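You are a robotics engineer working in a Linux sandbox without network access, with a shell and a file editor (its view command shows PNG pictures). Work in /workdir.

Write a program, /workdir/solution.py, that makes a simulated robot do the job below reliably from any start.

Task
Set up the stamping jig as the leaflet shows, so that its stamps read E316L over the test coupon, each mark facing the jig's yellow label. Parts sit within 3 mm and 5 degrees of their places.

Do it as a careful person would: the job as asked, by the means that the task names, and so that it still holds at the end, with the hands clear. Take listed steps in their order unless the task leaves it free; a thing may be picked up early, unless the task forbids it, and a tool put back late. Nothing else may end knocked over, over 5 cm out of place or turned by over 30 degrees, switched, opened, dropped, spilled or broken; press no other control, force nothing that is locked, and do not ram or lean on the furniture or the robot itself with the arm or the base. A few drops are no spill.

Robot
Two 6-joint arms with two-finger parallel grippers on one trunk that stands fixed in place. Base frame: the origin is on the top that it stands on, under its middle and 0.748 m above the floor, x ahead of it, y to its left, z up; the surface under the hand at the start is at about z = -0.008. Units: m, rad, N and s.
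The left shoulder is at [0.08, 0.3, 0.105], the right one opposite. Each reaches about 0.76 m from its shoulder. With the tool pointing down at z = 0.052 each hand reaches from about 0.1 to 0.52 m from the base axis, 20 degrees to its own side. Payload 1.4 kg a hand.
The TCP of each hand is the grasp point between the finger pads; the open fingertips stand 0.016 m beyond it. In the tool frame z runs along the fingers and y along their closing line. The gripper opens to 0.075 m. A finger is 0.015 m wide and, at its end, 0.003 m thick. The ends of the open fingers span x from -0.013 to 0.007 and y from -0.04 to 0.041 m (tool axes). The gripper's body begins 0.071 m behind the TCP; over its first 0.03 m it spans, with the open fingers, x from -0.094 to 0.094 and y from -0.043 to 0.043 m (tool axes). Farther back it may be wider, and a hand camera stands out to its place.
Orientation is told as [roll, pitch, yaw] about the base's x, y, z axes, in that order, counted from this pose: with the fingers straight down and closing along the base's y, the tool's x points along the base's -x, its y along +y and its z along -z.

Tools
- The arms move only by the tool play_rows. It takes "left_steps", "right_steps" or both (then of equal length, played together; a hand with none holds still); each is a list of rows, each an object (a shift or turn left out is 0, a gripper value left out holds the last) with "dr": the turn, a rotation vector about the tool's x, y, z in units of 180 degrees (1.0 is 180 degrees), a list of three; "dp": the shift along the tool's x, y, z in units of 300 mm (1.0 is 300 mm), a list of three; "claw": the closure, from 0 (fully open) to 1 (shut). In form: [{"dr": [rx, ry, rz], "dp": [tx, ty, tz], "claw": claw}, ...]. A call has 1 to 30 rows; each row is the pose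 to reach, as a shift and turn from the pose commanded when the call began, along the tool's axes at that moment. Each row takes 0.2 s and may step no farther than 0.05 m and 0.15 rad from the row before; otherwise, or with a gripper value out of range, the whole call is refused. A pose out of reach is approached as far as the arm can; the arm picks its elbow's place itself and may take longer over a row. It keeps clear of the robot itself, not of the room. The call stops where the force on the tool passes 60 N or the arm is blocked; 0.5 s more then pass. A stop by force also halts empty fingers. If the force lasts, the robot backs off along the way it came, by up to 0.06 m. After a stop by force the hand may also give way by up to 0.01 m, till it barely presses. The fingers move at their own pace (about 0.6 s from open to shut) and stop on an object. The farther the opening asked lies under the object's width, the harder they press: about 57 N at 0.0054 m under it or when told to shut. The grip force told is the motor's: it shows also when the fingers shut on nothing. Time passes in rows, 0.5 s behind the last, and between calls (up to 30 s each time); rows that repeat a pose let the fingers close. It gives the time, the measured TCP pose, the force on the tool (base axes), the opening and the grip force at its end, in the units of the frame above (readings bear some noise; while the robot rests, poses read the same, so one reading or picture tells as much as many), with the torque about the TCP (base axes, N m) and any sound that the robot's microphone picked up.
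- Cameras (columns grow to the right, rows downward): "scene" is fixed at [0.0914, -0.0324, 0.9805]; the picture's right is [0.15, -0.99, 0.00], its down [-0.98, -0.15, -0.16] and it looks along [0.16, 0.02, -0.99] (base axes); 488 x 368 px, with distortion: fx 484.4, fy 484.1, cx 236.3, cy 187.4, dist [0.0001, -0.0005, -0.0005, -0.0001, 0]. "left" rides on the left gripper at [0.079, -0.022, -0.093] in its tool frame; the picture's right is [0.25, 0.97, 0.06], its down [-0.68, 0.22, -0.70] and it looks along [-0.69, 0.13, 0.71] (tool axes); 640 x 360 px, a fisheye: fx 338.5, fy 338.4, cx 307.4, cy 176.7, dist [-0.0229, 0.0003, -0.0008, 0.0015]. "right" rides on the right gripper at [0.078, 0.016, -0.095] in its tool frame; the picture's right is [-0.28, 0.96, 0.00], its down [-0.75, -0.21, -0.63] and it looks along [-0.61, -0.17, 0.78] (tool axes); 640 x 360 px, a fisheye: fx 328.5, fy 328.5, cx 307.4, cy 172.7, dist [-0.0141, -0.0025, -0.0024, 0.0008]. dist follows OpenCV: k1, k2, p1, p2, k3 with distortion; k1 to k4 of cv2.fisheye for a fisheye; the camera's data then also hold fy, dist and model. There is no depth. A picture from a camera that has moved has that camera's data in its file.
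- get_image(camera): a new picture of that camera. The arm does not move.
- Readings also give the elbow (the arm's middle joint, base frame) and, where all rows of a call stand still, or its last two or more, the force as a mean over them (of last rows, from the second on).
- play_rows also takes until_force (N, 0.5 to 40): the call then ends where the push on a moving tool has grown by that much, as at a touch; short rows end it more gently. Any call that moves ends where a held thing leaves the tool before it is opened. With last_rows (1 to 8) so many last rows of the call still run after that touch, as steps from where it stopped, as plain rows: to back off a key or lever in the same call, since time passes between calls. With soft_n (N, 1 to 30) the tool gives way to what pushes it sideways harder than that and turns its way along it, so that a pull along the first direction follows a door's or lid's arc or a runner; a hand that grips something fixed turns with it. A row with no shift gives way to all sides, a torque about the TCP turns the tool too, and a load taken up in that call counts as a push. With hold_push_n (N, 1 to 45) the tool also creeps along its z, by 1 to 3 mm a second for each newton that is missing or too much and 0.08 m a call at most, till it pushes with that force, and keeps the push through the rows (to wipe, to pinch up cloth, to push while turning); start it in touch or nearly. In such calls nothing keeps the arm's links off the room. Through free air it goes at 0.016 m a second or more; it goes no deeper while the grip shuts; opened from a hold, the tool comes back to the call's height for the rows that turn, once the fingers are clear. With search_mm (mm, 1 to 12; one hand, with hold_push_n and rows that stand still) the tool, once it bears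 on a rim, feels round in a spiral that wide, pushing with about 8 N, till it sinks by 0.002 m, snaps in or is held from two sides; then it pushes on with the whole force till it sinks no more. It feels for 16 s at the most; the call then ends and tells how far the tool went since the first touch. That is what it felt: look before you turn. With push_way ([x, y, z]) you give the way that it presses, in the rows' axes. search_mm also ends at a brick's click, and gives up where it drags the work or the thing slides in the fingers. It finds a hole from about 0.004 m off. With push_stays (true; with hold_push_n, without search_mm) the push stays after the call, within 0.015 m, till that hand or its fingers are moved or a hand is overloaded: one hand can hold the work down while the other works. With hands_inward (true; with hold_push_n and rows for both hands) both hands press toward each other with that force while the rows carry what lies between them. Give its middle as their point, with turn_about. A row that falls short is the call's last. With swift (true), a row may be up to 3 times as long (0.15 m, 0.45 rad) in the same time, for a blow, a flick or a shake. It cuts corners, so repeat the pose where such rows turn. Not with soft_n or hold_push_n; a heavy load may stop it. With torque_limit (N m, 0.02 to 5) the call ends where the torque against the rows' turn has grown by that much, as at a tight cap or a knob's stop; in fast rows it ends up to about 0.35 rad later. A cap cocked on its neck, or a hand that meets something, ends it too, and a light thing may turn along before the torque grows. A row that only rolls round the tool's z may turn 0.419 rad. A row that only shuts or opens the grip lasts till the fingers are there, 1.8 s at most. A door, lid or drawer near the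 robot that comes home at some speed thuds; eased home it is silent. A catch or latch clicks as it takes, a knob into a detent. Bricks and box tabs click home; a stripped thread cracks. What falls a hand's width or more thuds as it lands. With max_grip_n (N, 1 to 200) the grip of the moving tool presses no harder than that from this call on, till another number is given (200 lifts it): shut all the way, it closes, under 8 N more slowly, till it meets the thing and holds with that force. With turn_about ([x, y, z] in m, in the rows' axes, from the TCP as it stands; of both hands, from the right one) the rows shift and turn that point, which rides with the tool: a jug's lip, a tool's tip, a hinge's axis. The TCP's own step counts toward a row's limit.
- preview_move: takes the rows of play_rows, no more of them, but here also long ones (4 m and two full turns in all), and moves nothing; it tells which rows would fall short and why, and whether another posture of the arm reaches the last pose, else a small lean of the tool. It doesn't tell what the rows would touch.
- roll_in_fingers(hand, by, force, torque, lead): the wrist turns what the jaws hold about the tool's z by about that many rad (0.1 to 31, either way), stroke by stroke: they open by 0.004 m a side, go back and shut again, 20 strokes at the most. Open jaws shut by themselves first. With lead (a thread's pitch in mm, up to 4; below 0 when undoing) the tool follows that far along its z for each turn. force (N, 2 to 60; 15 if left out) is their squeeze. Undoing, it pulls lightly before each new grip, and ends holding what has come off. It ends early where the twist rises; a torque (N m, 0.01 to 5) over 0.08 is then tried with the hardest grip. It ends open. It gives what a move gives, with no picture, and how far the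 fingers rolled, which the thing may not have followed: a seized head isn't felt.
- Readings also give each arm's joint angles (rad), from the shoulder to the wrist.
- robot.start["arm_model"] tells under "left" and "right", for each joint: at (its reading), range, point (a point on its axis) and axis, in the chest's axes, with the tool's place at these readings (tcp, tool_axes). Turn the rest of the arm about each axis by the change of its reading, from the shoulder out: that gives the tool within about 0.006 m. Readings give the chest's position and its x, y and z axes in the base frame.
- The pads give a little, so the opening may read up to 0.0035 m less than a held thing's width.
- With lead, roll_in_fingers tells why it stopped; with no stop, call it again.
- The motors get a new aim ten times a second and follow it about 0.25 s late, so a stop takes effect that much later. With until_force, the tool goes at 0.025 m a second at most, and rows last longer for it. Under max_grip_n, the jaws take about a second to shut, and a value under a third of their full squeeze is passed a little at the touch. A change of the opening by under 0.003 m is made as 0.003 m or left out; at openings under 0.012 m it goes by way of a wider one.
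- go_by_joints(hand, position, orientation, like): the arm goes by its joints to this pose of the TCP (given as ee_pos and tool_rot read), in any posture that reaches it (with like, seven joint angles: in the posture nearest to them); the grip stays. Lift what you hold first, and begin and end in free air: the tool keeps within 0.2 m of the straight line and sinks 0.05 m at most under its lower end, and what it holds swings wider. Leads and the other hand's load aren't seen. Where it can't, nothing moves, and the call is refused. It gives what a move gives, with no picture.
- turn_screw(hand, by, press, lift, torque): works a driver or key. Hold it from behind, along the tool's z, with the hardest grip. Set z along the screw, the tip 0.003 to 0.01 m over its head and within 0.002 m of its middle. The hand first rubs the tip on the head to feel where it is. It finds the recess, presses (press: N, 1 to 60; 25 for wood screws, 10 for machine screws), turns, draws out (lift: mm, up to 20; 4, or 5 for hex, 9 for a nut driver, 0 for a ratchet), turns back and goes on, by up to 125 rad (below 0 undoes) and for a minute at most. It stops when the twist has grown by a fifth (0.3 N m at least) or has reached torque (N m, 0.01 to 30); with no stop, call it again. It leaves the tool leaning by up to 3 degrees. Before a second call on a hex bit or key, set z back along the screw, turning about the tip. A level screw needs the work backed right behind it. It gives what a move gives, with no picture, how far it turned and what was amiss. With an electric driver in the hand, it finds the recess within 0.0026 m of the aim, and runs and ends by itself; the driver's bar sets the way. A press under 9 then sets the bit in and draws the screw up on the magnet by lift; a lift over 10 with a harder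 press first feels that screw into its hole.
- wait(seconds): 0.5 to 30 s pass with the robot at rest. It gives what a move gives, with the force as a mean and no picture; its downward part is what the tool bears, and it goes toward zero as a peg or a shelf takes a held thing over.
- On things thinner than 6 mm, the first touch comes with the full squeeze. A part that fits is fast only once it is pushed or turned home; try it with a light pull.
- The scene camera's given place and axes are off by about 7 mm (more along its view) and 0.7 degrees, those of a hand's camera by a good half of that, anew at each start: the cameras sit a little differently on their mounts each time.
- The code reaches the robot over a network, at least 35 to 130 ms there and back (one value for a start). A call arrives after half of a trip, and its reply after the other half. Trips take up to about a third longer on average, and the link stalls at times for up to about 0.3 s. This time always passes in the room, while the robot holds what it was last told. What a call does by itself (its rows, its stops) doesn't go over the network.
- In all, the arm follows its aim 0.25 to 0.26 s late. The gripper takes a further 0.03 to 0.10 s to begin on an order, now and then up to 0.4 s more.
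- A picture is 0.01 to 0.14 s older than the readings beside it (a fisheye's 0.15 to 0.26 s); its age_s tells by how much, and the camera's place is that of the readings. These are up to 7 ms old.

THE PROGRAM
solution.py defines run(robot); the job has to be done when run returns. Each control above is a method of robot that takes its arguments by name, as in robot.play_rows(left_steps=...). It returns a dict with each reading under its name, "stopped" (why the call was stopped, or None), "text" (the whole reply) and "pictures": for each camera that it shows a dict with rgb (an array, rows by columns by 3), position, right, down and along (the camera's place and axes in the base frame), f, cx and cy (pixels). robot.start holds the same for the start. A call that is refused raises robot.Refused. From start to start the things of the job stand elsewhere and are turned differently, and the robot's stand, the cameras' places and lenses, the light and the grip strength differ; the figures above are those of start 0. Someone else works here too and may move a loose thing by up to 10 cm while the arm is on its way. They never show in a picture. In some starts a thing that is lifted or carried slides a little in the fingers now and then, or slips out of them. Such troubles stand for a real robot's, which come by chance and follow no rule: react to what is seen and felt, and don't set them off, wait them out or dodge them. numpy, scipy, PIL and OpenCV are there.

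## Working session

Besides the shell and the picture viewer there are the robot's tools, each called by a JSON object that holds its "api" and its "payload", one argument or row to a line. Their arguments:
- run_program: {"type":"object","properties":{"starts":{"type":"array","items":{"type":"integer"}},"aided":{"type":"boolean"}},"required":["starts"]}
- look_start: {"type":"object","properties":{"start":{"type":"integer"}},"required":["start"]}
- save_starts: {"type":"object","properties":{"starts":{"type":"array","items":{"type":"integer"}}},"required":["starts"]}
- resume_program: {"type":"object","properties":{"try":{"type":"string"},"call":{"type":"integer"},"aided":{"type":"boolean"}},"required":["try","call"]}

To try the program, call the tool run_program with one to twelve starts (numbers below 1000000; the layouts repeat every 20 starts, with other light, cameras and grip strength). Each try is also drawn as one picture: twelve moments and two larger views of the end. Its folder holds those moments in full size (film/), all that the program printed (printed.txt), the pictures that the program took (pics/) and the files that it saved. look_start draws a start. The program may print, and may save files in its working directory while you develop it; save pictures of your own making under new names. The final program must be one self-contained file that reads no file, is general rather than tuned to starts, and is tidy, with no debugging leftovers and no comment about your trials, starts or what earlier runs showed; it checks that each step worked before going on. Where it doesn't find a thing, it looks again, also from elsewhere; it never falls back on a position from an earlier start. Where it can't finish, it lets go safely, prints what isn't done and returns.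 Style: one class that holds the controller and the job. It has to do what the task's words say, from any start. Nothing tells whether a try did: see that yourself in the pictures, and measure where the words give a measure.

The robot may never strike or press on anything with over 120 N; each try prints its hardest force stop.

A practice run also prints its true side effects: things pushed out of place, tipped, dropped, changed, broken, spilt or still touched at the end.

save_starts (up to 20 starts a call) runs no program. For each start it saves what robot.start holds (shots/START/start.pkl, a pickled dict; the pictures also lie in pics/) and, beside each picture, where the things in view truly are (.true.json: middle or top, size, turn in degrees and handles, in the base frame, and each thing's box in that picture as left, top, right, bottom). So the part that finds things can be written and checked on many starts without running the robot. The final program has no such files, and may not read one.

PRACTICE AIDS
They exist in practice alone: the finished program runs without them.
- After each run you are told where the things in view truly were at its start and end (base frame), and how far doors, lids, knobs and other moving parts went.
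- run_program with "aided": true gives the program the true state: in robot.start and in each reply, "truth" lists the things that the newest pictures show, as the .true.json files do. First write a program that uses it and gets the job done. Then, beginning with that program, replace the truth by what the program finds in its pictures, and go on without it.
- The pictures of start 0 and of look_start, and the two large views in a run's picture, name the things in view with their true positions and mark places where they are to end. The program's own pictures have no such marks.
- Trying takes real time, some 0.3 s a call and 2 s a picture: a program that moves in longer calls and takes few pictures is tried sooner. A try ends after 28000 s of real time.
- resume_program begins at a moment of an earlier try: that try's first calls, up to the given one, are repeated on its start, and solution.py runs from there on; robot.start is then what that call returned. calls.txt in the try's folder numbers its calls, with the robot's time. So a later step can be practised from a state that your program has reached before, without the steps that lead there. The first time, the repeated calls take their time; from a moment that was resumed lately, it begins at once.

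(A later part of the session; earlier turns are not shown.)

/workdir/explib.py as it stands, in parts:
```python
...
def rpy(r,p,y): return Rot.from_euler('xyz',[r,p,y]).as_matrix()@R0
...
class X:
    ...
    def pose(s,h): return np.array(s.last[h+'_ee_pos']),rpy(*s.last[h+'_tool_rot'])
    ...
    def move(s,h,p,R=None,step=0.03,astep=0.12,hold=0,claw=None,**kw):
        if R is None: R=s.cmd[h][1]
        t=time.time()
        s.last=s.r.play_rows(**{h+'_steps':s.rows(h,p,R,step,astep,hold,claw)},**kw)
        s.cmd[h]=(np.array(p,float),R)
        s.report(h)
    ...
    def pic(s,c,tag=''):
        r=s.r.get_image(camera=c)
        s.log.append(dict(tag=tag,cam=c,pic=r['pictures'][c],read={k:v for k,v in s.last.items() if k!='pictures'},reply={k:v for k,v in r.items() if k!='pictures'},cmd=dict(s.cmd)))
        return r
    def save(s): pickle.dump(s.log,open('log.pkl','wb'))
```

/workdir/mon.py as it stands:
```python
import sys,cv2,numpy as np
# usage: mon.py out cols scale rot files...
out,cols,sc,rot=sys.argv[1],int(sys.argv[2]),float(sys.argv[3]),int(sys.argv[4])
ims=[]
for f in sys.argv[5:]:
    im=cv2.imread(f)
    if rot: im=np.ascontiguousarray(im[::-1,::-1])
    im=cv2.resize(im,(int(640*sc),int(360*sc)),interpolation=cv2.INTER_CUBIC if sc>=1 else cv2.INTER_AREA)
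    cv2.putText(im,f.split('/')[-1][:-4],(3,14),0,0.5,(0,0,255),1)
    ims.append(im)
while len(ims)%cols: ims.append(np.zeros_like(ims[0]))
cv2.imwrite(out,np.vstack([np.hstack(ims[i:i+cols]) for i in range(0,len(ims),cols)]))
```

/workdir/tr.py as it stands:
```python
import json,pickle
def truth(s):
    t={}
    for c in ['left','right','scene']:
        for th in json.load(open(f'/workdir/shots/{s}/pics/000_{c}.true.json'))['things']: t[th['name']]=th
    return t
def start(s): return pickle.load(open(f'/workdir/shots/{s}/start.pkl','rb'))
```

```bash
cd /workdir; cat > kin.py <<'E'
import numpy as np
from scipy.spatial.transform import Rotation as Rot
from explib import rpy,to_rpy
def rv(w): return Rot.from_rotvec(w).as_matrix()
class Arm:
    def __init__(s,d,h):
        m=d['arm_model'][h]; J=[0,1,3,4,5,6]
        A=np.array(d['chest axes']).T; c=np.array(d['chest position'])
        s.at=np.array(m['at'])[J]; s.rng=np.array(m['range'])[J]
        s.pt=np.array(m['point'])[J]@A.T+c; s.ax=np.array(m['axis'])[J]@A.T; s.ax/=np.linalg.norm(s.ax,axis=1)[:,None]
        s.T=np.eye(4); s.T[:3,3]=A@m['tcp']+c; s.T[:3,:3]=Rot.from_matrix(A@np.array(m['tool_axes']).T).as_matrix()
        s.q0=np.array([0,0,np.pi/2,np.pi/2,np.pi/2,0])
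        T,P,X=s.fk(s.q0,True); s.home=(T,P,X)
    def fk(s,q,full=False):
        M=np.eye(4); P=[];X=[]
        for p,a,d in zip(s.pt,s.ax,q-s.at):
            P.append(M[:3,:3]@p+M[:3,3]); X.append(M[:3,:3]@a)
            E=np.eye(4); E[:3,:3]=rv(a*d); E[:3,3]=p-E[:3,:3]@p; M=M@E
        return (M@s.T,np.array(P),np.array(X)) if full else M@s.T
    def ik(s,p,R):
        T,P,X=s.home
        W0=np.array([P[5,0],P[5,1],P[4,2]])
        D=R@T[:3,:3].T
        W=p+D@(W0-T[:3,3])
        az=np.arctan2(W[1]-P[0,1],W[0]-P[0,0])
        a,b,c=Rot.from_matrix(rv([0,0,-az])@D).as_euler('YXZ')
        w=rv([0,0,-az])@(W-P[0])+P[0]+rv([0,a,0])@(P[3]-W0)-P[1]
        u=P[2]-P[1]; v=P[3]-P[2]; l1=np.hypot(u[0],u[2]); l2=np.hypot(v[0],v[2]); r=np.hypot(w[0],w[2])
        ce=(r*r-l1*l1-l2*l2)/(2*l1*l2)
        if abs(ce)>1: return None
        e=np.arccos(ce); q2=np.arctan2(w[0],w[2])-np.arctan2(l2*np.sin(e),l1+l2*np.cos(e))
        q4=e-np.arctan2(v[0],v[2])
        return s.q0+np.array([az*X[0,2],q2,q4,a-q2-q4,b*X[4,0],c*X[5,2]])
    def margin(s,p,R):
        q=s.ik(p,R)
        if q is None: return -1
        lo=s.rng[:,0].copy(); lo[2]=0.6
        return np.minimum(q-lo,s.rng[:,1]-q).min()
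if __name__=='__main__':
    import pickle
    from tr import *
    d=start(0); A={h:Arm(d,h) for h in('left','right')}
    print(A['left'].home[0].round(4),A['left'].home[1].round(4),A['right'].home[0].round(4),A['right'].home[1].round(4))
    for e in pickle.load(open('runs/003_start0/log.pkl','rb'))[:-1:2]:
        h=e['cam']; r=e['read']; q=np.array(r[h+'_joint angles'])[[0,1,3,4,5,6]]
        print(h,q,((A[h].fk(q)[:3,3]-r[h+'_ee_pos'])*1e3).round(1),(A[h].ik(np.array(r[h+'_ee_pos']),rpy(*r[h+'_tool_rot']))-q).round(4))
    for z in np.arange(0.02,0.26,0.02):
        ok=[r for r in np.arange(0,0.55,0.005) if A['left'].margin(np.array([0.06+r,0.3,z]),rpy(0,0,0))>0.03]
        print(round(z,2),(round(min(ok),3),round(max(ok),3)) if ok else None)
E
python3 kin.py
cat > feas.py <<'E'
from kin import *
from tr import *
for s in range(20):
    d=start(s); t=truth(s); A={h:Arm(d,h) for h in('left','right')}
    j=t['stamping jig base']; sc=j['size'][0]/0.16; jy=np.radians(j['yaw']); z0=j['foot_top_z'][0]
    out=[]
    for i,n in enumerate(['red','blue','yellow','green','white']):
        st=t[n+' stamp']; sy=np.radians(st['yaw']); p=np.array(st['centre']); p[2]=st['foot_top_z'][1]-0.004
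        g=np.array(j['centre'])+(i-2)*0.02*sc*np.array([np.cos(jy),np.sin(jy),0]); g[2]=z0+0.12*sc-0.004
        o=''
        for h in A:
            for k in (0,2):
                for th in (0,10,-10,20,-20,30,-30,40):
                    R1=rpy(0,-np.radians(th),sy+k*np.pi/2); R2=rpy(0,-np.radians(th),jy+k*np.pi/2)
                    m=min(A[h].margin(p,R1),A[h].margin(p+[0,0,0.05],R1),A[h].margin(g,R2),A[h].margin(g+[0,0,0.035],R2))
                    if m>0.1: o+=f'{h[0]}{k}/{th},'; break
        out.append(o or '--')
    pl=''
    for h in A:
        for k in(0,2):
            for th in (0,10,-10,20,-20,30,-30,40):
                R2=rpy(0,-np.radians(th),jy+k*np.pi/2)
                if min(A[h].margin(np.array([*j['centre'][:2],g[2]+0.035])+e*0.04*sc*np.array([np.cos(jy),np.sin(jy),0]),R2) for e in(-1,1))>0.1: pl+=f'{h[0]}{k}/{th},'; break
    print(s,out,'place:',pl)
E
python3 feas.py
```

```text
[[-1.000e+00  1.000e-04  0.000e+00  2.809e-01]
 [ 1.000e-04  1.000e+00 -1.000e-04  3.002e-01]
 [-0.000e+00 -1.000e-04 -1.000e+00  1.888e-01]
 [ 0.000e+00  0.000e+00  0.000e+00  1.000e+00]] [[0.0599 0.3002 0.0642]
 [0.0799 0.3002 0.1051]
 [0.0799 0.3001 0.3691]
 [0.3249 0.3002 0.4291]
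 [0.3644 0.3002 0.3552]
 [0.3249 0.3001 0.3198]] [[-1.000e+00  0.000e+00 -1.000e-04  2.809e-01]
 [ 0.000e+00  1.000e+00 -1.000e-04 -2.998e-01]
 [ 1.000e-04 -1.000e-04 -1.000e+00  1.888e-01]
 [ 0.000e+00  0.000e+00  0.000e+00  1.000e+00]] [[ 0.0599 -0.2998  0.0642]
 [ 0.0799 -0.2998  0.1051]
 [ 0.0799 -0.2997  0.3691]
 [ 0.3249 -0.2998  0.4291]
 [ 0.3643 -0.2998  0.3551]
 [ 0.3249 -0.2999  0.3198]]
left [0.593 0.281 1.038 1.525 1.756 0.559] [0.1 0.2 0.3] [ 0.001   0.0024 -0.0021  0.0022  0.0001 -0.0003]
left [0.66  0.468 1.264 1.203 1.682 0.559] [-0.7  0.1  0. ] [ 0.0002  0.0011 -0.0014 -0.001   0.0024  0.0006]
left [0.979 0.408 1.567 1.232 1.464 0.077] [0.  0.  0.3] [ 0.0004  0.0019 -0.0009  0.0006  0.0004  0.0008]
left [ 1.119  0.281  1.717  1.204  1.45  -1.314] [0.  0.  0.1] [ 0.0003  0.0014 -0.0014  0.0015 -0.0001 -0.001 ]
left [ 0.091 -0.188  2.34   1.124  1.546  0.175] [ 0.1 -0.2  0. ] [ 0.0008 -0.0009  0.0006 -0.0002  0.0011 -0.0007]
right [0.421 0.22  1.531 1.396 1.566 0.571] [-0.1  0.1 -0.2] [-0.001  -0.0004 -0.0005  0.0001 -0.0007 -0.001 ]
right [ 0.616  0.202  1.592  1.358  1.569 -0.784] [0.3 0.3 0.4] [-0.0007  0.0005  0.0011  0.0007 -0.0011 -0.0027]
right [0.646 0.286 1.562 1.304 1.571 0.791] [-0.1  0.5 -0.2] [-0.0022 -0.     -0.0006  0.0014 -0.0016 -0.0023]
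right [0.431 0.36  1.452 1.326 1.574 0.588] [-0.3  0.5 -0.4] [-0.0021 -0.0004 -0.0011  0.0008 -0.0004 -0.0002]
0.02 (np.float64(0.0), np.float64(0.455))
0.04 (np.float64(0.0), np.float64(0.45))
0.06 (np.float64(0.01), np.float64(0.44))
0.08 (np.float64(0.025), np.float64(0.425))
0.1 (np.float64(0.045), np.float64(0.405))
0.12 (np.float64(0.07), np.float64(0.38))
0.14 (np.float64(0.1), np.float64(0.35))
0.16 (np.float64(0.145), np.float64(0.305))
0.18 None
0.2 None
0.22 None
0.24 None
0 ['r0/0,r2/-30,', 'r0/10,r2/0,', 'r0/10,', 'r0/10,r2/-20,', 'r0/10,r2/-10,'] place: l0/10,r0/10,r2/-10,
1 ['l0/30,l2/-30,', '--', '--', 'r2/-20,', 'r2/-10,'] place: l0/10,
2 ['--', 'r0/10,', 'l2/30,r0/10,', 'l2/40,r0/20,', 'l2/20,r0/20,'] place: l2/10,r0/20,
3 ['--', 'r2/30,', '--', '--', 'l0/30,l2/-10,'] place: l0/10,l2/-10,r2/40,
4 ['r0/10,r2/-30,', 'r0/10,', 'r0/10,', 'r0/10,', '--'] place: l0/20,r0/10,
5 ['r0/20,r2/-10,', 'r0/20,r2/-10,', 'r0/20,r2/-10,', 'r0/20,r2/-20,', 'r0/20,r2/-30,'] place: l0/10,l2/-10,r0/20,r2/-30,
6 ['l0/-20,l2/20,', 'l0/10,r2/40,', 'l0/0,l2/10,', 'l0/0,l2/0,r2/30,', 'l0/-10,l2/0,'] place: l0/0,l2/0,r2/40,
7 ['r0/10,r2/-30,', 'r0/10,', 'r0/10,', 'r0/10,', 'r0/20,'] place: l0/10,r0/20,
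8 ['r2/10,', 'l2/30,', '--', 'l2/40,', 'r2/10,'] place: l2/20,r2/10,
9 ['--', 'l2/40,r0/-10,', 'l2/40,r0/-10,', 'l2/40,', 'r2/10,'] place: l2/10,r0/-10,r2/20,
10 ['l2/20,', '--', 'r2/20,', '--', 'l2/40,'] place: l2/20,r2/20,
11 ['l0/30,', '--', '--', '--', 'l0/40,'] place: l0/10,
12 ['r2/30,', '--', '--', 'r0/-20,r2/20,', 'r0/-10,r2/20,'] place: l0/10,r2/30,
13 ['r0/20,', 'r0/20,', 'r0/20,', 'r0/20,', 'r0/20,'] place: l0/20,l2/-10,r0/20,
14 ['r0/0,r2/10,', 'r0/0,r2/10,', 'l2/30,r0/0,r2/0,', 'r0/0,r2/0,', 'r0/0,'] place: l2/20,r0/0,
15 ['l2/40,', 'l2/10,', '--', 'l2/30,r2/-30,', 'l2/20,r0/40,r2/-30,'] place: l2/0,
16 ['l2/30,', 'l2/10,', 'l2/10,', 'l2/20,', 'l2/20,'] place: l2/10,r2/40,
17 ['--', 'r0/10,', 'r0/20,', 'r0/20,', 'r0/20,'] place: l0/20,l2/-10,r0/20,
18 ['--', '--', '--', '--', '--'] place: l0/10,
19 ['r0/0,r2/-30,', 'r0/10,r2/-10,', 'r0/10,', 'r0/10,', 'r0/10,'] place: l0/10,r0/10,r2/-10,
```

```bash
cd /workdir; cat > feas.py <<'E'
from kin import *
from tr import *
for s in range(20):
    d=start(s); t=truth(s); A={h:Arm(d,h) for h in('left','right')}
    j=t['stamping jig base']; sc=j['size'][0]/0.16; jy=np.radians(j['yaw']); z0=j['foot_top_z'][0]
    out=[]
    for i,n in enumerate(['red','blue','yellow','green','white']):
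        st=t[n+' stamp']; sy=np.radians(st['yaw']); p=np.array(st['centre']); p[2]=st['foot_top_z'][1]-0.004
        g=np.array(j['centre'])+(i-2)*0.02*sc*np.array([np.cos(jy),np.sin(jy),0]); g[2]=z0+0.12*sc-0.004
        o=[]
        for h in A:
            for k in (0,1,2,3):
                b=[]
                for th in (0,10,-10,20,-20,25):
                    R1=rpy(0,-np.radians(th),sy+k*np.pi/2); R2=rpy(0,-np.radians(th),jy+k*np.pi/2)
                    m=min(A[h].margin(p,R1),A[h].margin(p+[0,0,0.04],R1),A[h].margin(g,R2),A[h].margin(g+[0,0,0.03],R2))
                    b.append((m,f'{h[0]}{k}/{th}'))
                o.append(max(b))
        o.sort(reverse=True)
        out.append(' '.join(f'{n}:{m:.2f}' for m,n in o[:2] if m>0))
    print(s,out)
E
python3 feas.py
```

```text
0 ['r0/25:0.26 r2/-20:0.09', 'r2/-20:0.30 r0/25:0.28', 'l3/25:0.39 r0/25:0.30', 'r0/25:0.32 r2/-20:0.17', 'r0/25:0.33 r2/-20:0.21']
1 ['r1/25:0.51 l3/25:0.41', 'r2/-10:0.08 r0/0:0.07', 'r2/-20:0.10 r0/10:0.08', 'r2/-20:0.13 r0/25:0.10', 'r1/25:0.56 r2/-20:0.15']
2 ['r3/25:0.37 r1/-20:0.01', 'r0/25:0.39 r3/25:0.37', 'r0/25:0.46 r3/25:0.33', 'r0/25:0.45 r3/25:0.28', 'l2/25:0.50 r0/25:0.43']
3 ['', 'l1/25:0.33', 'l2/10:0.02', 'l2/0:0.09 r3/-20:0.02', 'l2/-20:0.24 l0/25:0.20']
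4 ['r0/25:0.33 r2/-20:0.05', 'r0/25:0.43', 'r0/20:0.29', 'r0/20:0.23', 'r1/20:0.25']
5 ['r2/-20:0.22 r0/25:0.20', 'r2/-20:0.25 r0/25:0.22', 'r0/25:0.23 r2/-20:0.19', 'r0/25:0.23 l3/25:0.13', 'r0/25:0.20 r2/-20:0.07']
6 ['l2/25:0.26 l0/-20:0.13', 'l0/10:0.12 l1/0:0.03', 'l0/-20:0.20 l2/20:0.20', 'l1/25:0.58 r2/25:0.18', 'l2/10:0.17 l0/-20:0.16']
7 ['r0/10:0.19 r2/-20:0.10', 'r0/20:0.26 r2/-20:0.04', 'r0/25:0.40', 'r0/20:0.27', 'r0/25:0.40 l3/25:0.12']
8 ['r3/25:0.42 r2/10:0.14', 'r3/25:0.45 l2/25:0.29', 'r3/25:0.48 r2/0:0.02', 'r3/25:0.51 r2/0:0.06', 'r3/25:0.50 r2/10:0.14']
9 ['r3/10:0.13 r0/-10:0.11', 'r3/25:0.53 r0/-10:0.17', 'r3/25:0.54 r0/-10:0.18', 'r3/25:0.57 r0/-10:0.13', 'l1/25:0.34 r2/25:0.24']
10 ['l2/25:0.35 r3/25:0.29', 'r3/25:0.34 r2/20:0.03', 'r2/25:0.29 r3/25:0.29', 'r3/25:0.41 r2/20:0.11', 'r3/25:0.44 r0/-10:0.05']
11 ['r1/25:0.49 l3/25:0.32', '', 'r2/-20:0.03', 'r2/-20:0.05', 'r1/25:0.49 r2/-20:0.07']
12 ['r2/25:0.16', 'r2/20:0.03 r0/-20:0.01', 'r2/20:0.05 r0/-20:0.04', 'r2/25:0.16 r0/-20:0.10', 'r2/20:0.16 r0/-20:0.16']
13 ['r0/25:0.43 l3/25:0.22', 'r0/25:0.26 r3/0:0.00', 'r0/25:0.35 r3/-10:0.08', 'r0/25:0.26 r3/-10:0.06', 'r0/25:0.33']
14 ['r3/25:0.59 r0/-20:0.18', 'r3/25:0.60 r0/-20:0.15', 'r3/25:0.60 r0/-10:0.13', 'r3/25:0.60 r2/0:0.13', 'r3/10:0.19 r0/10:0.13']
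15 ['r3/25:0.57 r2/-20:0.03', 'l2/25:0.63 r3/25:0.56', 'r2/-20:0.08 r0/25:0.03', 'r3/25:0.53 l2/25:0.39', 'l2/25:0.52 r3/25:0.52']
16 ['l2/25:0.18', 'l2/25:0.40 l1/10:0.12', 'l2/25:0.38 l1/0:0.09', 'l2/25:0.34 r3/25:0.18', 'l2/25:0.31 r3/25:0.28']
17 ['r1/25:0.36', 'r0/20:0.25 r3/-10:0.02', 'r0/25:0.45 r1/25:0.29', 'r0/25:0.43 l3/25:0.26', 'r0/20:0.24 r3/-10:0.09']
18 ['l1/-10:0.15 l3/20:0.12', 'r0/-20:0.02', 'r0/-20:0.00', 'l1/-20:0.08', '']
19 ['r0/25:0.28 r1/0:0.09', 'r0/25:0.30 r2/-20:0.22', 'r0/25:0.28 r1/0:0.05', 'l3/25:0.42 r0/25:0.34', 'r0/25:0.36 r1/0:0.03']
```

```bash
cd /workdir; sed -n '/^def rv/,/^if __name__/p' kin.py | grep -v '^if __name__' > kinpart.py; cat explib.py kinpart.py > solution.py; cat >> solution.py <<'E'
def run(robot):
    x=X(robot); A={h:Arm(robot.start,h) for h in('left','right')}
    T={t['name']:t for t in robot.start['truth']}
    rng=np.random.default_rng(int(abs(robot.start['pictures']['left']['f'])*10))
    def ok(h,p,R):
        p0,Ra=x.cmd[h]; w=Rot.from_matrix(Ra.T@R).as_rotvec()
        return np.linalg.norm(w)<2.6 and all(A[h].margin(p0+(p-p0)*u,Ra@rv(w*u))>0.035 for u in np.linspace(0.05,1,14))
    def tour(h,name,n,zr,off):
        c=np.array(T[name]['centre']); k=0
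        for it in range(3000):
            yaw=rng.uniform(-np.pi,np.pi); R=rpy(rng.uniform(-0.1,0.1),-rng.uniform(-0.25,0.4),yaw)
            p=c+rng.normal(0,0.015,3)-off*np.array([np.cos(yaw),np.sin(yaw),0]); p[2]=rng.uniform(*zr)
            if ok(h,p,R):
                x.move(h,p,R,hold=1); x.pic(h,name); k+=1
                if k==n: break
    x.move('right',[0.22,-0.40,0.14],rpy(0,0,-0.4))
    x.move('left',[0.22,0.40,0.14],rpy(0,0,0.4))
    x.pic('scene')
    for cl in(0.6,0.84,1.0,0.0):
        for h in('left','right'):
            x.move(h,x.cmd[h][0],claw=cl,hold=3); x.pic(h,'claw')
    x.move('left',[0.26,0.28,0.14],rpy(0,0,0))
    tour('left','guide board',7,(0.09,0.16),0.03)
    x.move('left',[0.26,0.25,0.14],rpy(0,0,-0.3))
    tour('left','stamping jig base',9,(0.115,0.16),0.03)
    x.move('left',[0.26,0.25,0.14],rpy(0,0,-0.3))
    x.move('left',[0.22,0.40,0.14],rpy(0,0,0.4))
    x.move('right',[0.26,-0.28,0.14],rpy(0,0,0))
    tour('right','stamp block',8,(0.125,0.17),0.04)
    tour('right','stamping jig base',6,(0.125,0.17),0.03)
    x.save()
E
```

```text
(no output)
```

{"api": "run_program", "payload": {
  "starts": [0,2,5,9],
  "aided": true
}}

```text
start 0: the program ran to its end; ended at 114 s after 84 calls; force stops 0; side effects: none; picture: runs/005_start0/film.png
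truly, at the start (base frame, m): stamping jig base middle [0.247, 0.008, 0.023], turned -7.0 degrees; test coupon middle [0.223, 0.258, 0.014], turned 99.0 degrees; guide bar middle [0.314, 0.25, 0.021], turned -85.0 degrees; green stamp middle [0.277, -0.173, 0.034], turned 81.0 degrees; white stamp middle [0.27, -0.215, 0.034], turned 81.0 degrees; blue stamp middle [0.337, -0.226, 0.034], turned 81.0 degrees; yellow stamp middle [0.291, -0.087, 0.034], turned 81.0 degrees; red stamp middle [0.351, -0.141, 0.034], turned 81.0 degrees; pink stamp middle [0.344, -0.184, 0.034], turned -99.0 degrees; turntable base middle [0.45, 0.416, 0.039], turned -112.0 degrees; guide board middle [0.274, 0.234, 0.001], turned -90.0 degrees; stamp block middle [0.314, -0.157, 0.006], turned -99.0 degrees; purple stamp middle [0.284, -0.13, 0.034], turned -99.0 degrees; orange stamp middle [0.358, -0.098, 0.034], turned -99.0 degrees; leaflet middle [0.557, 0.108, 0.125], turned -82.0 degrees; blanket middle [0.227, 0.623, 0.014], its own corners [[0.146, 0.607, -0.005], [0.258, 0.561, -0.007], [0.326, 0.544, -0.007], [0.267, 0.719, -0.007]], 18% lying open
truly, at the end (base frame, m): stamping jig base middle [0.247, 0.008, 0.023], turned -7.0 degrees; test coupon middle [0.223, 0.258, 0.014], turned 99.0 degrees; guide bar middle [0.314, 0.25, 0.021], turned -85.0 degrees; green stamp middle [0.277, -0.173, 0.034], turned 81.0 degrees; white stamp middle [0.27, -0.215, 0.034], turned 81.0 degrees; blue stamp middle [0.337, -0.226, 0.034], turned 81.0 degrees; yellow stamp middle [0.291, -0.087, 0.034], turned 81.0 degrees; red stamp middle [0.351, -0.141, 0.034], turned 81.0 degrees; purple stamp middle [0.284, -0.13, 0.034], turned -99.0 degrees; orange stamp middle [0.358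, -0.098, 0.034], turned -99.0 degrees; stamp block middle [0.314, -0.157, 0.006], turned -99.0 degrees; pink stamp middle [0.344, -0.184, 0.034], turned -99.0 degrees; guide board middle [0.274, 0.234, 0.001], turned -90.0 degrees; blanket middle [0.227, 0.623, 0.014], its own corners [[0.146, 0.607, -0.005], [0.258, 0.561, -0.007], [0.326, 0.544, -0.007], [0.267, 0.719, -0.007]], 18% lying open; turntable base middle [0.45, 0.416, 0.039], turned -112.0 degrees; leaflet middle [0.557, 0.108, 0.125], turned -82.0 degrees
-2.5] deg [0.   0.44 0.47] F [0.7, -0.5, -0.2] open 0.0746 None []
left t 62.5 cmd [0.219  0.0388 0.1415] err mm [-0.  -0.7  2.3] deg [-0.75 -0.08  0.69] F [0.1, -0.2, -0.3] open 0.0746 None []
left t 63.9 cmd [0.2115 0.0241 0.1323] err mm [ 0.   0.6 -1.7] deg [ 0.4   0.49 -0.15] F [0.1, -0.5, 0.6] open 0.0746 None []
left t 66.3 cmd [0.26 0.25 0.14] err mm [ 1.5 -2.   0.4] deg [ 0.44 -0.32 -0.11] F [-0.2, -0.1, -0.1] open 0.0746 None []
left t 68.0 cmd [0.22 0.4  0.14] err mm [-2.6 -0.4 -2.3] deg [ 0.43  0.74 -0.12] F [-1.0, -1.6, -0.2] open 0.0746 None []
right t 69.6 cmd [ 0.26 -0.28  0.14] err mm [-1.7  0.6 -1.8] deg [0.17 0.   0.17] F [-0.6, -0.1, 0.0] open 0.0748 None []
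right t 72.3 cmd [ 0.2928 -0.1365  0.1333] err mm [-1.2 -1.1 -2.4] deg [0.51 0.26 0.1 ] F [-0.8, -1.0, -1.7] open 0.0748 None []
right t 76.4 cmd [ 0.2736 -0.1619  0.14  ] err mm [-1.6 -0.9 -1. ] deg [-0.19 -0.15 -0.29] F [-2.1, -0.9, -1.1] open 0.0748 None []
right t 80.0 cmd [ 0.2533 -0.1112  0.1655] err mm [-0.7 -1.3 -0.9] deg [0.23 0.16 0.48] F [-1.3, -0.9, -1.9] open 0.0748 None []
right t 82.0 cmd [ 0.2477 -0.1543  0.1545] err mm [ 1.3 -0.1 -0.2] deg [-0.64 -0.02 -0.27] F [0.4, 0.8, 0.8] open 0.0748 None []
right t 86.0 cmd [ 0.298  -0.2048  0.1267] err mm [-0.4  0.8 -1.5] deg [ 0.05  0.7  -0.92] F [0.9, 0.9, 0.3] open 0.0748 None []
right t 87.2 cmd [ 0.3288 -0.2023  0.163 ] err mm [-1.3 -2.   0.9] deg [-0.47 -0.6  -0.16] F [-0.9, 0.5, -1.1] open 0.0748 None []
right t 92.1 cmd [ 0.312  -0.1382  0.1471] err mm [ 0.4  0.2 -1.3] deg [-0.28  0.68  0.26] F [1.0, 0.7, 1.9] open 0.0748 None []
right t 96.7 cmd [ 0.3186 -0.2369  0.1619] err mm [-1.3  0.5 -1.2] deg [-0.31 -0.01 -0.32] F [-0.7, 0.3, 0.1] open 0.0748 None []
right t 99.5 cmd [0.1974 0.0151 0.1468] err mm [-1.4 -1.3 -0.7] deg [0.34 0.21 0.28] F [-0.5, -1.3, -1.7] open 0.0748 None []
right t 102.6 cmd [ 0.2793 -0.0287  0.1493] err mm [-0.6 -0.7  0.4] deg [-0.04 -0.12 -0.13] F [-1.8, -0.8, -1.7] open 0.0748 None []
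right t 104.4 cmd [ 0.2472 -0.0144  0.1289] err mm [ 1.6  0.3 -2.3] deg [-0.4   0.03  0.71] F [0.7, 0.7, 1.5] open 0.0748 None []
right t 108.6 cmd [0.2103 0.0044 0.132 ] err mm [ 1.8  0.2 -2.3] deg [-0.14  0.19  0.28] F [0.7, 0.7, 0.6] open 0.0748 None []
right t 112.6 cmd [ 0.2288 -0.0029  0.1581] err mm [ 1.2 -2.3 -5.9] deg [-1.18  0.47 -0.83] F [1.6, 0.3, 0.5] open 0.0748 None []
right t 114.2 cmd [ 0.2425 -0.0267  0.1651] err mm [ 0.9  1.5 -0.9] deg [-0.38 -0.03 -0.24] F [1.3, 1.4, 0.8] open 0.0748 None []

start 2: the program ran to its end; ended at 104 s after 84 calls; force stops 0; side effects: none; picture: runs/005_start2/film.png
truly, at the start (base frame, m): stamping jig base middle [0.258, 0.056, 0.026], turned 97.0 degrees; test coupon middle [0.28, 0.265, 0.019], turned 90.0 degrees; guide bar middle [0.358, 0.247, 0.024], turned 94.0 degrees; green stamp middle [0.35, -0.128, 0.038], turned 84.0 degrees; white stamp middle [0.286, -0.078, 0.038], turned 84.0 degrees; blue stamp middle [0.342, -0.216, 0.038], turned 84.0 degrees; yellow stamp middle [0.278, -0.165, 0.038], turned 81.0 degrees; red stamp middle [0.273, -0.209, 0.038], turned 178.0 degrees; guide board middle [0.306, 0.264, 0.004], turned -96.0 degrees; pink stamp middle [0.346, -0.172, 0.038], turned -96.0 degrees; stamp block middle [0.314, -0.147, 0.009], turned -96.0 degrees; turntable base middle [0.502, 0.444, 0.038], turned -132.0 degrees; purple stamp middle [0.282, -0.121, 0.038], turned -96.0 degrees; orange stamp middle [0.354, -0.084, 0.038], turned -96.0 degrees; leaflet middle [0.556, 0.012, 0.127], turned -103.0 degrees; blanket middle [0.328, 0.668, 0.016], its own corners [[0.246, 0.664, -0.002], [0.351, 0.603, -0.005], [0.416, 0.576, -0.005], [0.381, 0.758, -0.005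]], 18% lying open
truly, at the end (base frame, m): stamping jig base middle [0.258, 0.056, 0.026], turned 97.0 degrees; test coupon middle [0.28, 0.265, 0.019], turned 90.0 degrees; guide bar middle [0.358, 0.247, 0.024], turned 94.0 degrees; green stamp middle [0.35, -0.128, 0.038], turned 84.0 degrees; white stamp middle [0.286, -0.078, 0.038], turned 84.0 degrees; blue stamp middle [0.342, -0.216, 0.038], turned 84.0 degrees; yellow stamp middle [0.278, -0.165, 0.038], turned 81.0 degrees; red stamp middle [0.273, -0.209, 0.038], turned 178.0 degrees; guide board middle [0.306, 0.264, 0.004], turned -96.0 degrees; purple stamp middle [0.282, -0.121, 0.038], turned -96.0 degrees; orange stamp middle [0.354, -0.084, 0.038], turned -96.0 degrees; stamp block middle [0.314, -0.147, 0.009], turned -96.0 degrees; pink stamp middle [0.346, -0.172, 0.038], turned -96.0 degrees; blanket middle [0.328, 0.668, 0.016], its own corners [[0.246, 0.664, -0.002], [0.351, 0.603, -0.005], [0.416, 0.576, -0.005], [0.381, 0.758, -0.005]], 18% lying open; turntable base middle [0.502, 0.444, 0.038], turned -132.0 degrees; leaflet middle [0.556, 0.012, 0.127], turned -103.0 degrees
mm [ 0.8 -2.  -1.2] deg [ 0.13 -0.45  0.4 ] F [0.5, -0.4, 0.5] open 0.0749 None []
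left t 58.5 cmd [0.2923 0.0594 0.1323] err mm [-0.7  0.2  0.8] deg [ 0.12 -0.34  0.23] F [0.3, -0.1, 0.5] open 0.0749 None []
left t 60.1 cmd [0.2693 0.0608 0.1254] err mm [ 1.5  1.2 -2.4] deg [ 0.44  0.   -0.22] F [1.4, -1.2, 0.3] open 0.0749 None []
left t 64.3 cmd [0.26 0.25 0.14] err mm [ 3.3 -2.   0. ] deg [-0.45 -0.1  -0.8 ] F [-0.7, 0.2, 0.3] open 0.0749 None []
left t 66.1 cmd [0.22 0.4  0.14] err mm [-2.8 -2.4 -1.9] deg [0.09 0.23 0.29] F [-0.5, -0.8, 0.2] open 0.0749 None []
right t 67.8 cmd [ 0.26 -0.28  0.14] err mm [-2.5 -0.3 -0.3] deg [ 0.29  0.11 -0.23] F [0.0, -1.3, -0.8] open 0.0749 None []
right t 69.8 cmd [ 0.2837 -0.1302  0.1656] err mm [-0.9 -0.3  0. ] deg [ 0.56 -0.01  0.34] F [-0.5, -0.2, -1.4] open 0.0749 None []
right t 72.0 cmd [ 0.3187 -0.1264  0.1673] err mm [-0.3 -0.  -1.8] deg [-0.66  0.45  0.5 ] F [0.1, 1.0, 1.3] open 0.0749 None []
right t 75.3 cmd [ 0.267  -0.1612  0.1411] err mm [ 0.2  0.1 -0.2] deg [ 0.07  0.71 -0.95] F [1.1, 0.1, 1.2] open 0.0749 None []
right t 78.7 cmd [ 0.3287 -0.1831  0.159 ] err mm [-0.5  2.6 -2.2] deg [ 0.19  0.35 -0.24] F [-0.2, -1.0, 0.2] open 0.0749 None []
right t 80.8 cmd [ 0.3385 -0.1769  0.128 ] err mm [-0.1  0.  -1.1] deg [ 0.34  0.5  -0.67] F [1.1, 0.8, 0.9] open 0.0749 None []
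right t 84.2 cmd [ 0.2876 -0.1967  0.1253] err mm [1.6 1.5 0.1] deg [-0.55 -0.    0.81] F [0.6, 0.5, 0.2] open 0.0749 None []
right t 85.9 cmd [ 0.3105 -0.2097  0.1602] err mm [ 0.  -0.  -5.2] deg [-0.89  0.39 -0.23] F [-0.4, 0.4, -0.6] open 0.0749 None []
right t 89.7 cmd [ 0.291  -0.1456  0.1646] err mm [-0.8 -0.6 -1. ] deg [0.41 0.06 0.35] F [-0.4, -1.5, -1.7] open 0.0749 None []
right t 93.8 cmd [0.2876 0.0371 0.1266] err mm [ 2.7 -2.8  2.9] deg [ 0.29 -0.74 -0.99] F [-0.9, -2.2, -1.0] open 0.0749 None []
right t 96.4 cmd [0.2263 0.0019 0.1318] err mm [ 0.9  0.2 -2. ] deg [-0.53  0.7   0.32] F [0.2, 0.6, 0.2] open 0.0749 None []
right t 98.5 cmd [0.2411 0.0635 0.1392] err mm [ 0.9 -0.8  1.8] deg [0.59 0.56 0.09] F [-1.1, -1.7, -1.4] open 0.0749 None []
right t 100.3 cmd [0.2242 0.0387 0.1295] err mm [-0.3  1.   1.9] deg [ 0.31 -0.88 -0.36] F [-1.3, -1.2, 0.2] open 0.0749 None []
right t 102.0 cmd [0.2144 0.04   0.127 ] err mm [ 1.1  0.7 -3.4] deg [-0.24  1.02 -0.67] F [0.4, 2.1, 0.8] open 0.0749 None []
right t 103.8 cmd [0.2044 0.0544 0.1615] err mm [ 0.5 -0.8 -6.5] deg [-0.81  0.57  0.23] F [0.2, -0.7, -0.5] open 0.0749 None []

start 5: the program ran to its end; ended at 107 s after 84 calls; force stops 0; side effects: none; picture: runs/005_start5/film.png
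truly, at the start (base frame, m): stamping jig base middle [0.203, 0.07, 0.034], turned 9.0 degrees; test coupon middle [0.19, 0.285, 0.025], turned 106.0 degrees; guide bar middle [0.291, 0.279, 0.026], turned -52.0 degrees; green stamp middle [0.263, -0.09, 0.046], turned 99.0 degrees; white stamp middle [0.36, -0.22, 0.046], turned 99.0 degrees; blue stamp middle [0.344, -0.125, 0.046], turned 99.0 degrees; yellow stamp middle [0.278, -0.185, 0.046], turned 99.0 degrees; red stamp middle [0.286, -0.232, 0.046], turned 99.0 degrees; pink stamp middle [0.352, -0.173, 0.046], turned -81.0 degrees; stamp block middle [0.311, -0.155, 0.016], turned -81.0 degrees; turntable base middle [0.381, 0.457, 0.045], turned -100.0 degrees; guide board middle [0.231, 0.283, 0.009], turned -92.0 degrees; purple stamp middle [0.271, -0.138, 0.046], turned -81.0 degrees; orange stamp middle [0.336, -0.078, 0.046], turned -81.0 degrees; leaflet middle [0.557, 0.089, 0.132], turned -85.0 degrees; blanket middle [0.2, 0.663, 0.021], its own corners [[0.119, 0.646, 0.003], [0.233, 0.602, 0.0], [0.301, 0.587, 0.001], [0.238, 0.76, 0.0]], 18% lying open
truly, at the end (base frame, m): stamping jig base middle [0.203, 0.07, 0.034], turned 9.0 degrees; test coupon middle [0.19, 0.285, 0.025], turned 106.0 degrees; guide bar middle [0.291, 0.279, 0.026], turned -52.0 degrees; green stamp middle [0.263, -0.09, 0.046], turned 99.0 degrees; white stamp middle [0.36, -0.22, 0.046], turned 99.0 degrees; blue stamp middle [0.344, -0.125, 0.046], turned 99.0 degrees; yellow stamp middle [0.278, -0.185, 0.046], turned 99.0 degrees; red stamp middle [0.286, -0.232, 0.046], turned 99.0 degrees; guide board middle [0.231, 0.283, 0.009], turned -92.0 degrees; turntable base middle [0.381, 0.457, 0.045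], turned -100.0 degrees; orange stamp middle [0.336, -0.078, 0.046], turned -81.0 degrees; purple stamp middle [0.271, -0.138, 0.046], turned -81.0 degrees; blanket middle [0.2, 0.663, 0.021], its own corners [[0.119, 0.646, 0.003], [0.233, 0.602, 0.0], [0.301, 0.587, 0.001], [0.238, 0.76, 0.0]], 18% lying open; stamp block middle [0.311, -0.155, 0.016], turned -81.0 degrees; pink stamp middle [0.352, -0.173, 0.046], turned -81.0 degrees; leaflet middle [0.557, 0.089, 0.132], turned -85.0 degrees
6] err mm [ 0.7  1.  -0.8] deg [ 0.   -0.35  0.47] F [-0.7, 2.0, -1.0] open 0.075 None []
left t 56.0 cmd [0.2263 0.0952 0.1537] err mm [-0.9  1.5 -1. ] deg [ 0.18 -0.48  0.21] F [-1.1, 0.3, -1.0] open 0.075 None []
left t 57.3 cmd [0.2126 0.0961 0.12  ] err mm [-0.   0.5  4. ] deg [-0.7   0.06  0.07] F [0.5, -0.4, 1.3] open 0.075 None []
left t 60.3 cmd [0.26 0.25 0.14] err mm [ 1.4  0.1 -1.4] deg [ 0.59  0.53 -0.92] F [0.7, -0.2, 0.4] open 0.075 None []
left t 62.1 cmd [0.22 0.4  0.14] err mm [-2.9 -2.1 -0.4] deg [ 0.32  0.57 -0.23] F [-1.4, -1.7, -0.7] open 0.075 None []
right t 63.7 cmd [ 0.26 -0.28  0.14] err mm [-3.9  0.8 -0.6] deg [ 0.29  0.23 -0.  ] F [-1.2, -0.3, -1.5] open 0.0748 None []
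right t 67.9 cmd [ 0.2947 -0.1916  0.1252] err mm [-0.7 -2.8 -0.7] deg [-0.36 -0.4  -0.59] F [-1.6, -1.1, -1.5] open 0.0748 None []
right t 71.2 cmd [ 0.2818 -0.1713  0.1494] err mm [ 0.4  0.5 -0.1] deg [0.05 0.56 0.49] F [1.1, 0.7, 1.3] open 0.0748 None []
right t 74.6 cmd [ 0.3296 -0.1847  0.1533] err mm [-0.2  0.6  0.4] deg [ 0.71 -0.34 -0.68] F [-1.5, -0.2, -0.2] open 0.0748 None []
right t 78.1 cmd [ 0.2774 -0.1844  0.1562] err mm [1.2 0.3 0.5] deg [-0.43  0.39  0.76] F [0.3, 0.1, 1.0] open 0.0748 None []
right t 80.1 cmd [ 0.2894 -0.167   0.1445] err mm [ 0.1 -0.3  1.5] deg [ 0.19 -0.21  0.16] F [0.5, -0.4, 0.0] open 0.0748 None []
right t 82.2 cmd [ 0.2545 -0.2045  0.1654] err mm [ 0.6 -0.4 -5.2] deg [-0.41  0.19 -0.1 ] F [0.1, 1.8, -1.5] open 0.0748 None []
right t 84.7 cmd [ 0.2495 -0.1201  0.1589] err mm [ 0.1 -0.1 -0.2] deg [0.19 0.12 0.06] F [-0.4, -1.4, -1.4] open 0.0748 None []
right t 86.1 cmd [ 0.2629 -0.1238  0.1629] err mm [-1.4 -0.5 -0.6] deg [-0.12 -0.08 -0.22] F [-1.0, -0.3, -1.7] open 0.0748 None []
right t 88.8 cmd [0.1794 0.0486 0.1414] err mm [-0.6 -4.8  0.6] deg [ 0.08  0.52 -0.44] F [0.3, -1.2, -1.6] open 0.0748 None []
right t 91.0 cmd [0.1554 0.069  0.1426] err mm [ 2.9 -1.9  1.1] deg [ 0.19 -0.17  0.34] F [0.1, -1.3, -2.0] open 0.0748 None []
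right t 95.3 cmd [0.2131 0.0432 0.1439] err mm [0.6 1.7 1.5] deg [ 0.57 -0.49 -0.27] F [1.0, 1.0, 0.1] open 0.0748 None []
right t 98.3 cmd [0.1944 0.0735 0.1641] err mm [ 1.   0.6 -3.6] deg [-0.6   0.58  0.18] F [0.7, 0.8, 0.6] open 0.0748 None []
right t 102.6 cmd [0.2126 0.0537 0.1418] err mm [0.7 3.1 0.5] deg [ 0.56  0.09 -0.7 ] F [0.1, 0.8, 0.0] open 0.0748 None []
right t 106.5 cmd [0.1685 0.0498 0.1691] err mm [ 0.1  1.1 -2.5] deg [-0.62  0.69  0.3 ] F [0.6, 1.3, 1.5] open 0.0748 None []

start 9: the program ran to its end; ended at 105 s after 84 calls; force stops 0; side effects: none; picture: runs/005_start9/film.png
truly, at the start (base frame, m): stamping jig base middle [0.295, 0.017, 0.025], turned 169.0 degrees; test coupon middle [0.212, 0.181, 0.019], turned 80.0 degrees; guide bar middle [0.279, 0.155, 0.023], turned 83.0 degrees; green stamp middle [0.335, -0.157, 0.036], turned 83.0 degrees; white stamp middle [0.274, -0.106, 0.036], turned -100.0 degrees; blue stamp middle [0.257, -0.234, 0.036], turned 83.0 degrees; yellow stamp middle [0.263, -0.191, 0.036], turned 79.0 degrees; red stamp middle [0.324, -0.243, 0.036], turned -11.0 degrees; pink stamp middle [0.329, -0.2, 0.036], turned -97.0 degrees; stamp block middle [0.299, -0.174, 0.009], turned -97.0 degrees; orange stamp middle [0.34, -0.114, 0.036], turned -97.0 degrees; purple stamp middle [0.268, -0.149, 0.036], turned -97.0 degrees; turntable base middle [0.491, 0.458, 0.039], turned -61.0 degrees; guide board middle [0.251, 0.174, 0.004], turned -100.0 degrees; leaflet middle [0.566, 0.048, 0.127], turned -84.0 degrees; blanket middle [0.282, 0.638, 0.016], its own corners [[0.2, 0.63, -0.003], [0.307, 0.573, -0.005], [0.373, 0.549, -0.005], [0.332, 0.729, -0.005]], 18% lying open
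truly, at the end (base frame, m): stamping jig base middle [0.295, 0.017, 0.025], turned 169.0 degrees; test coupon middle [0.212, 0.181, 0.019], turned 80.0 degrees; guide bar middle [0.279, 0.155, 0.023], turned 83.0 degrees; green stamp middle [0.335, -0.157, 0.036], turned 83.0 degrees; white stamp middle [0.274, -0.106, 0.036], turned -100.0 degrees; blue stamp middle [0.257, -0.234, 0.036], turned 83.0 degrees; yellow stamp middle [0.263, -0.191, 0.036], turned 79.0 degrees; red stamp middle [0.324, -0.243, 0.036], turned -11.0 degrees; orange stamp middle [0.34, -0.114, 0.036], turned -97.0 degrees; purple stamp middle [0.268, -0.149, 0.036], turned -97.0 degrees; stamp block middle [0.299, -0.174, 0.009], turned -97.0 degrees; guide board middle [0.251, 0.174, 0.004], turned -100.0 degrees; pink stamp middle [0.329, -0.2, 0.036], turned -97.0 degrees; turntable base middle [0.491, 0.458, 0.039], turned -61.0 degrees; leaflet middle [0.566, 0.048, 0.127], turned -84.0 degrees
 0.1443] err mm [ 1.3 -2.3 -1.2] deg [-0.54  0.12  0.82] F [0.6, -0.9, 0.7] open 0.0748 None []
left t 56.4 cmd [0.2862 0.0269 0.1175] err mm [ 1.6 -0.3 -1.5] deg [ 0.44  0.42 -0.33] F [0.0, -1.1, 0.4] open 0.0748 None []
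left t 58.6 cmd [0.2719 0.0272 0.1196] err mm [ 0.6  1.  -2. ] deg [ 0.82  0.19 -0.62] F [1.6, -0.5, 0.2] open 0.0748 None []
left t 61.1 cmd [0.26 0.25 0.14] err mm [ 2.6 -2.8 -0.9] deg [-0.25 -0.22 -0.69] F [-0.2, 0.1, 0.1] open 0.0748 None []
left t 62.9 cmd [0.22 0.4  0.14] err mm [-0.4  0.7 -0.9] deg [ 0.46 -0.36 -0.11] F [0.4, 0.3, -0.1] open 0.0748 None []
right t 64.5 cmd [ 0.26 -0.28  0.14] err mm [-4.7 -0.2 -0.3] deg [0.23 0.52 0.06] F [-1.6, 0.2, -0.6] open 0.075 None []
right t 66.5 cmd [ 0.263  -0.1721  0.1279] err mm [-2.5  0.5  0.6] deg [ 0.42  0.02 -0.87] F [-0.8, -0.4, -0.1] open 0.075 None []
right t 71.1 cmd [ 0.3217 -0.0958  0.126 ] err mm [ 1.5 -0.9 -1.6] deg [-0.57  0.05  0.2 ] F [-0.4, 0.5, 0.1] open 0.075 None []
right t 75.0 cmd [ 0.2638 -0.1865  0.1352] err mm [ 0.7 -0.   0.6] deg [ 0.25  0.54 -0.66] F [0.2, 1.0, 1.4] open 0.075 None []
right t 77.0 cmd [ 0.2705 -0.2102  0.1506] err mm [ 2.8  0.3 -0.8] deg [-0.3  -0.11 -0.49] F [0.6, 0.8, -1.0] open 0.075 None []
right t 81.6 cmd [ 0.2991 -0.1338  0.1454] err mm [-0.5 -2.1 -0.4] deg [-0.24 -0.29 -0.  ] F [-0.7, -0.5, -0.5] open 0.075 None []
right t 86.3 cmd [ 0.3097 -0.2147  0.1431] err mm [0.5 0.3 0.6] deg [-0.31  0.32 -0.35] F [0.8, 0.8, 0.1] open 0.075 None []
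right t 88.5 cmd [ 0.2524 -0.1787  0.1263] err mm [-1.6 -0.8 -0.4] deg [0.4  0.22 0.19] F [-1.9, -0.8, 0.2] open 0.075 None []
right t 90.6 cmd [ 0.2552 -0.1471  0.1591] err mm [-0.7 -0.7 -3. ] deg [-0.14  1.32  0.35] F [-0.3, -0.4, 0.2] open 0.075 None []
right t 93.8 cmd [0.2959 0.011  0.1324] err mm [ 0.7 -1.8  2.8] deg [ 0.2  -0.29 -0.81] F [-1.1, -2.8, -1.3] open 0.075 None []
right t 96.4 cmd [0.2417 0.0216 0.1367] err mm [ 1.6 -0.2 -2.3] deg [-0.94 -0.21  0.64] F [1.2, 1.5, 1.6] open 0.075 None []
right t 98.8 cmd [0.288  0.0013 0.1484] err mm [-3.1  0.4 -5.6] deg [-0.34  1.07  0.58] F [0.9, -0.4, 0.3] open 0.075 None []
right t 102.1 cmd [0.2613 0.0142 0.1416] err mm [ 2.9 -0.8 -2.3] deg [-0.45  0.24 -0.62] F [0.5, 1.4, 0.5] open 0.075 None []
right t 103.1 cmd [0.2897 0.0219 0.1432] err mm [-3.2  0.6  3.5] deg [0.4  0.12 0.76] F [-1.6, -1.3, -1.3] open 0.075 None []
right t 105.2 cmd [ 0.2459 -0.0014  0.1532] err mm [ 2.7  1.6 -2. ] deg [-0.31 -0.29  1.01] F [-0.1, 1.6, 0.6] open 0.075 None []
```

```bash
cd /workdir
python3 - <<'E'
import pickle,cv2,numpy as np
L=pickle.load(open('/workdir/runs/005_start9/log.pkl','rb'))
ims=[np.ascontiguousarray(e['pic']['rgb'][::-1,::-1,::-1]) for e in L if e['tag']=='claw']
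print([e['read'][e['cam']+'_opening'] for e in L if e['tag']=='claw'])
cv2.imwrite('/workdir/tmp/a.png',np.vstack([np.hstack(ims[i:i+2]) for i in range(0,6,2)]))
E
```

```text
[0.0303, 0.0298, 0.0123, 0.0118, 0.0, 0.0, 0.0748, 0.075]
```

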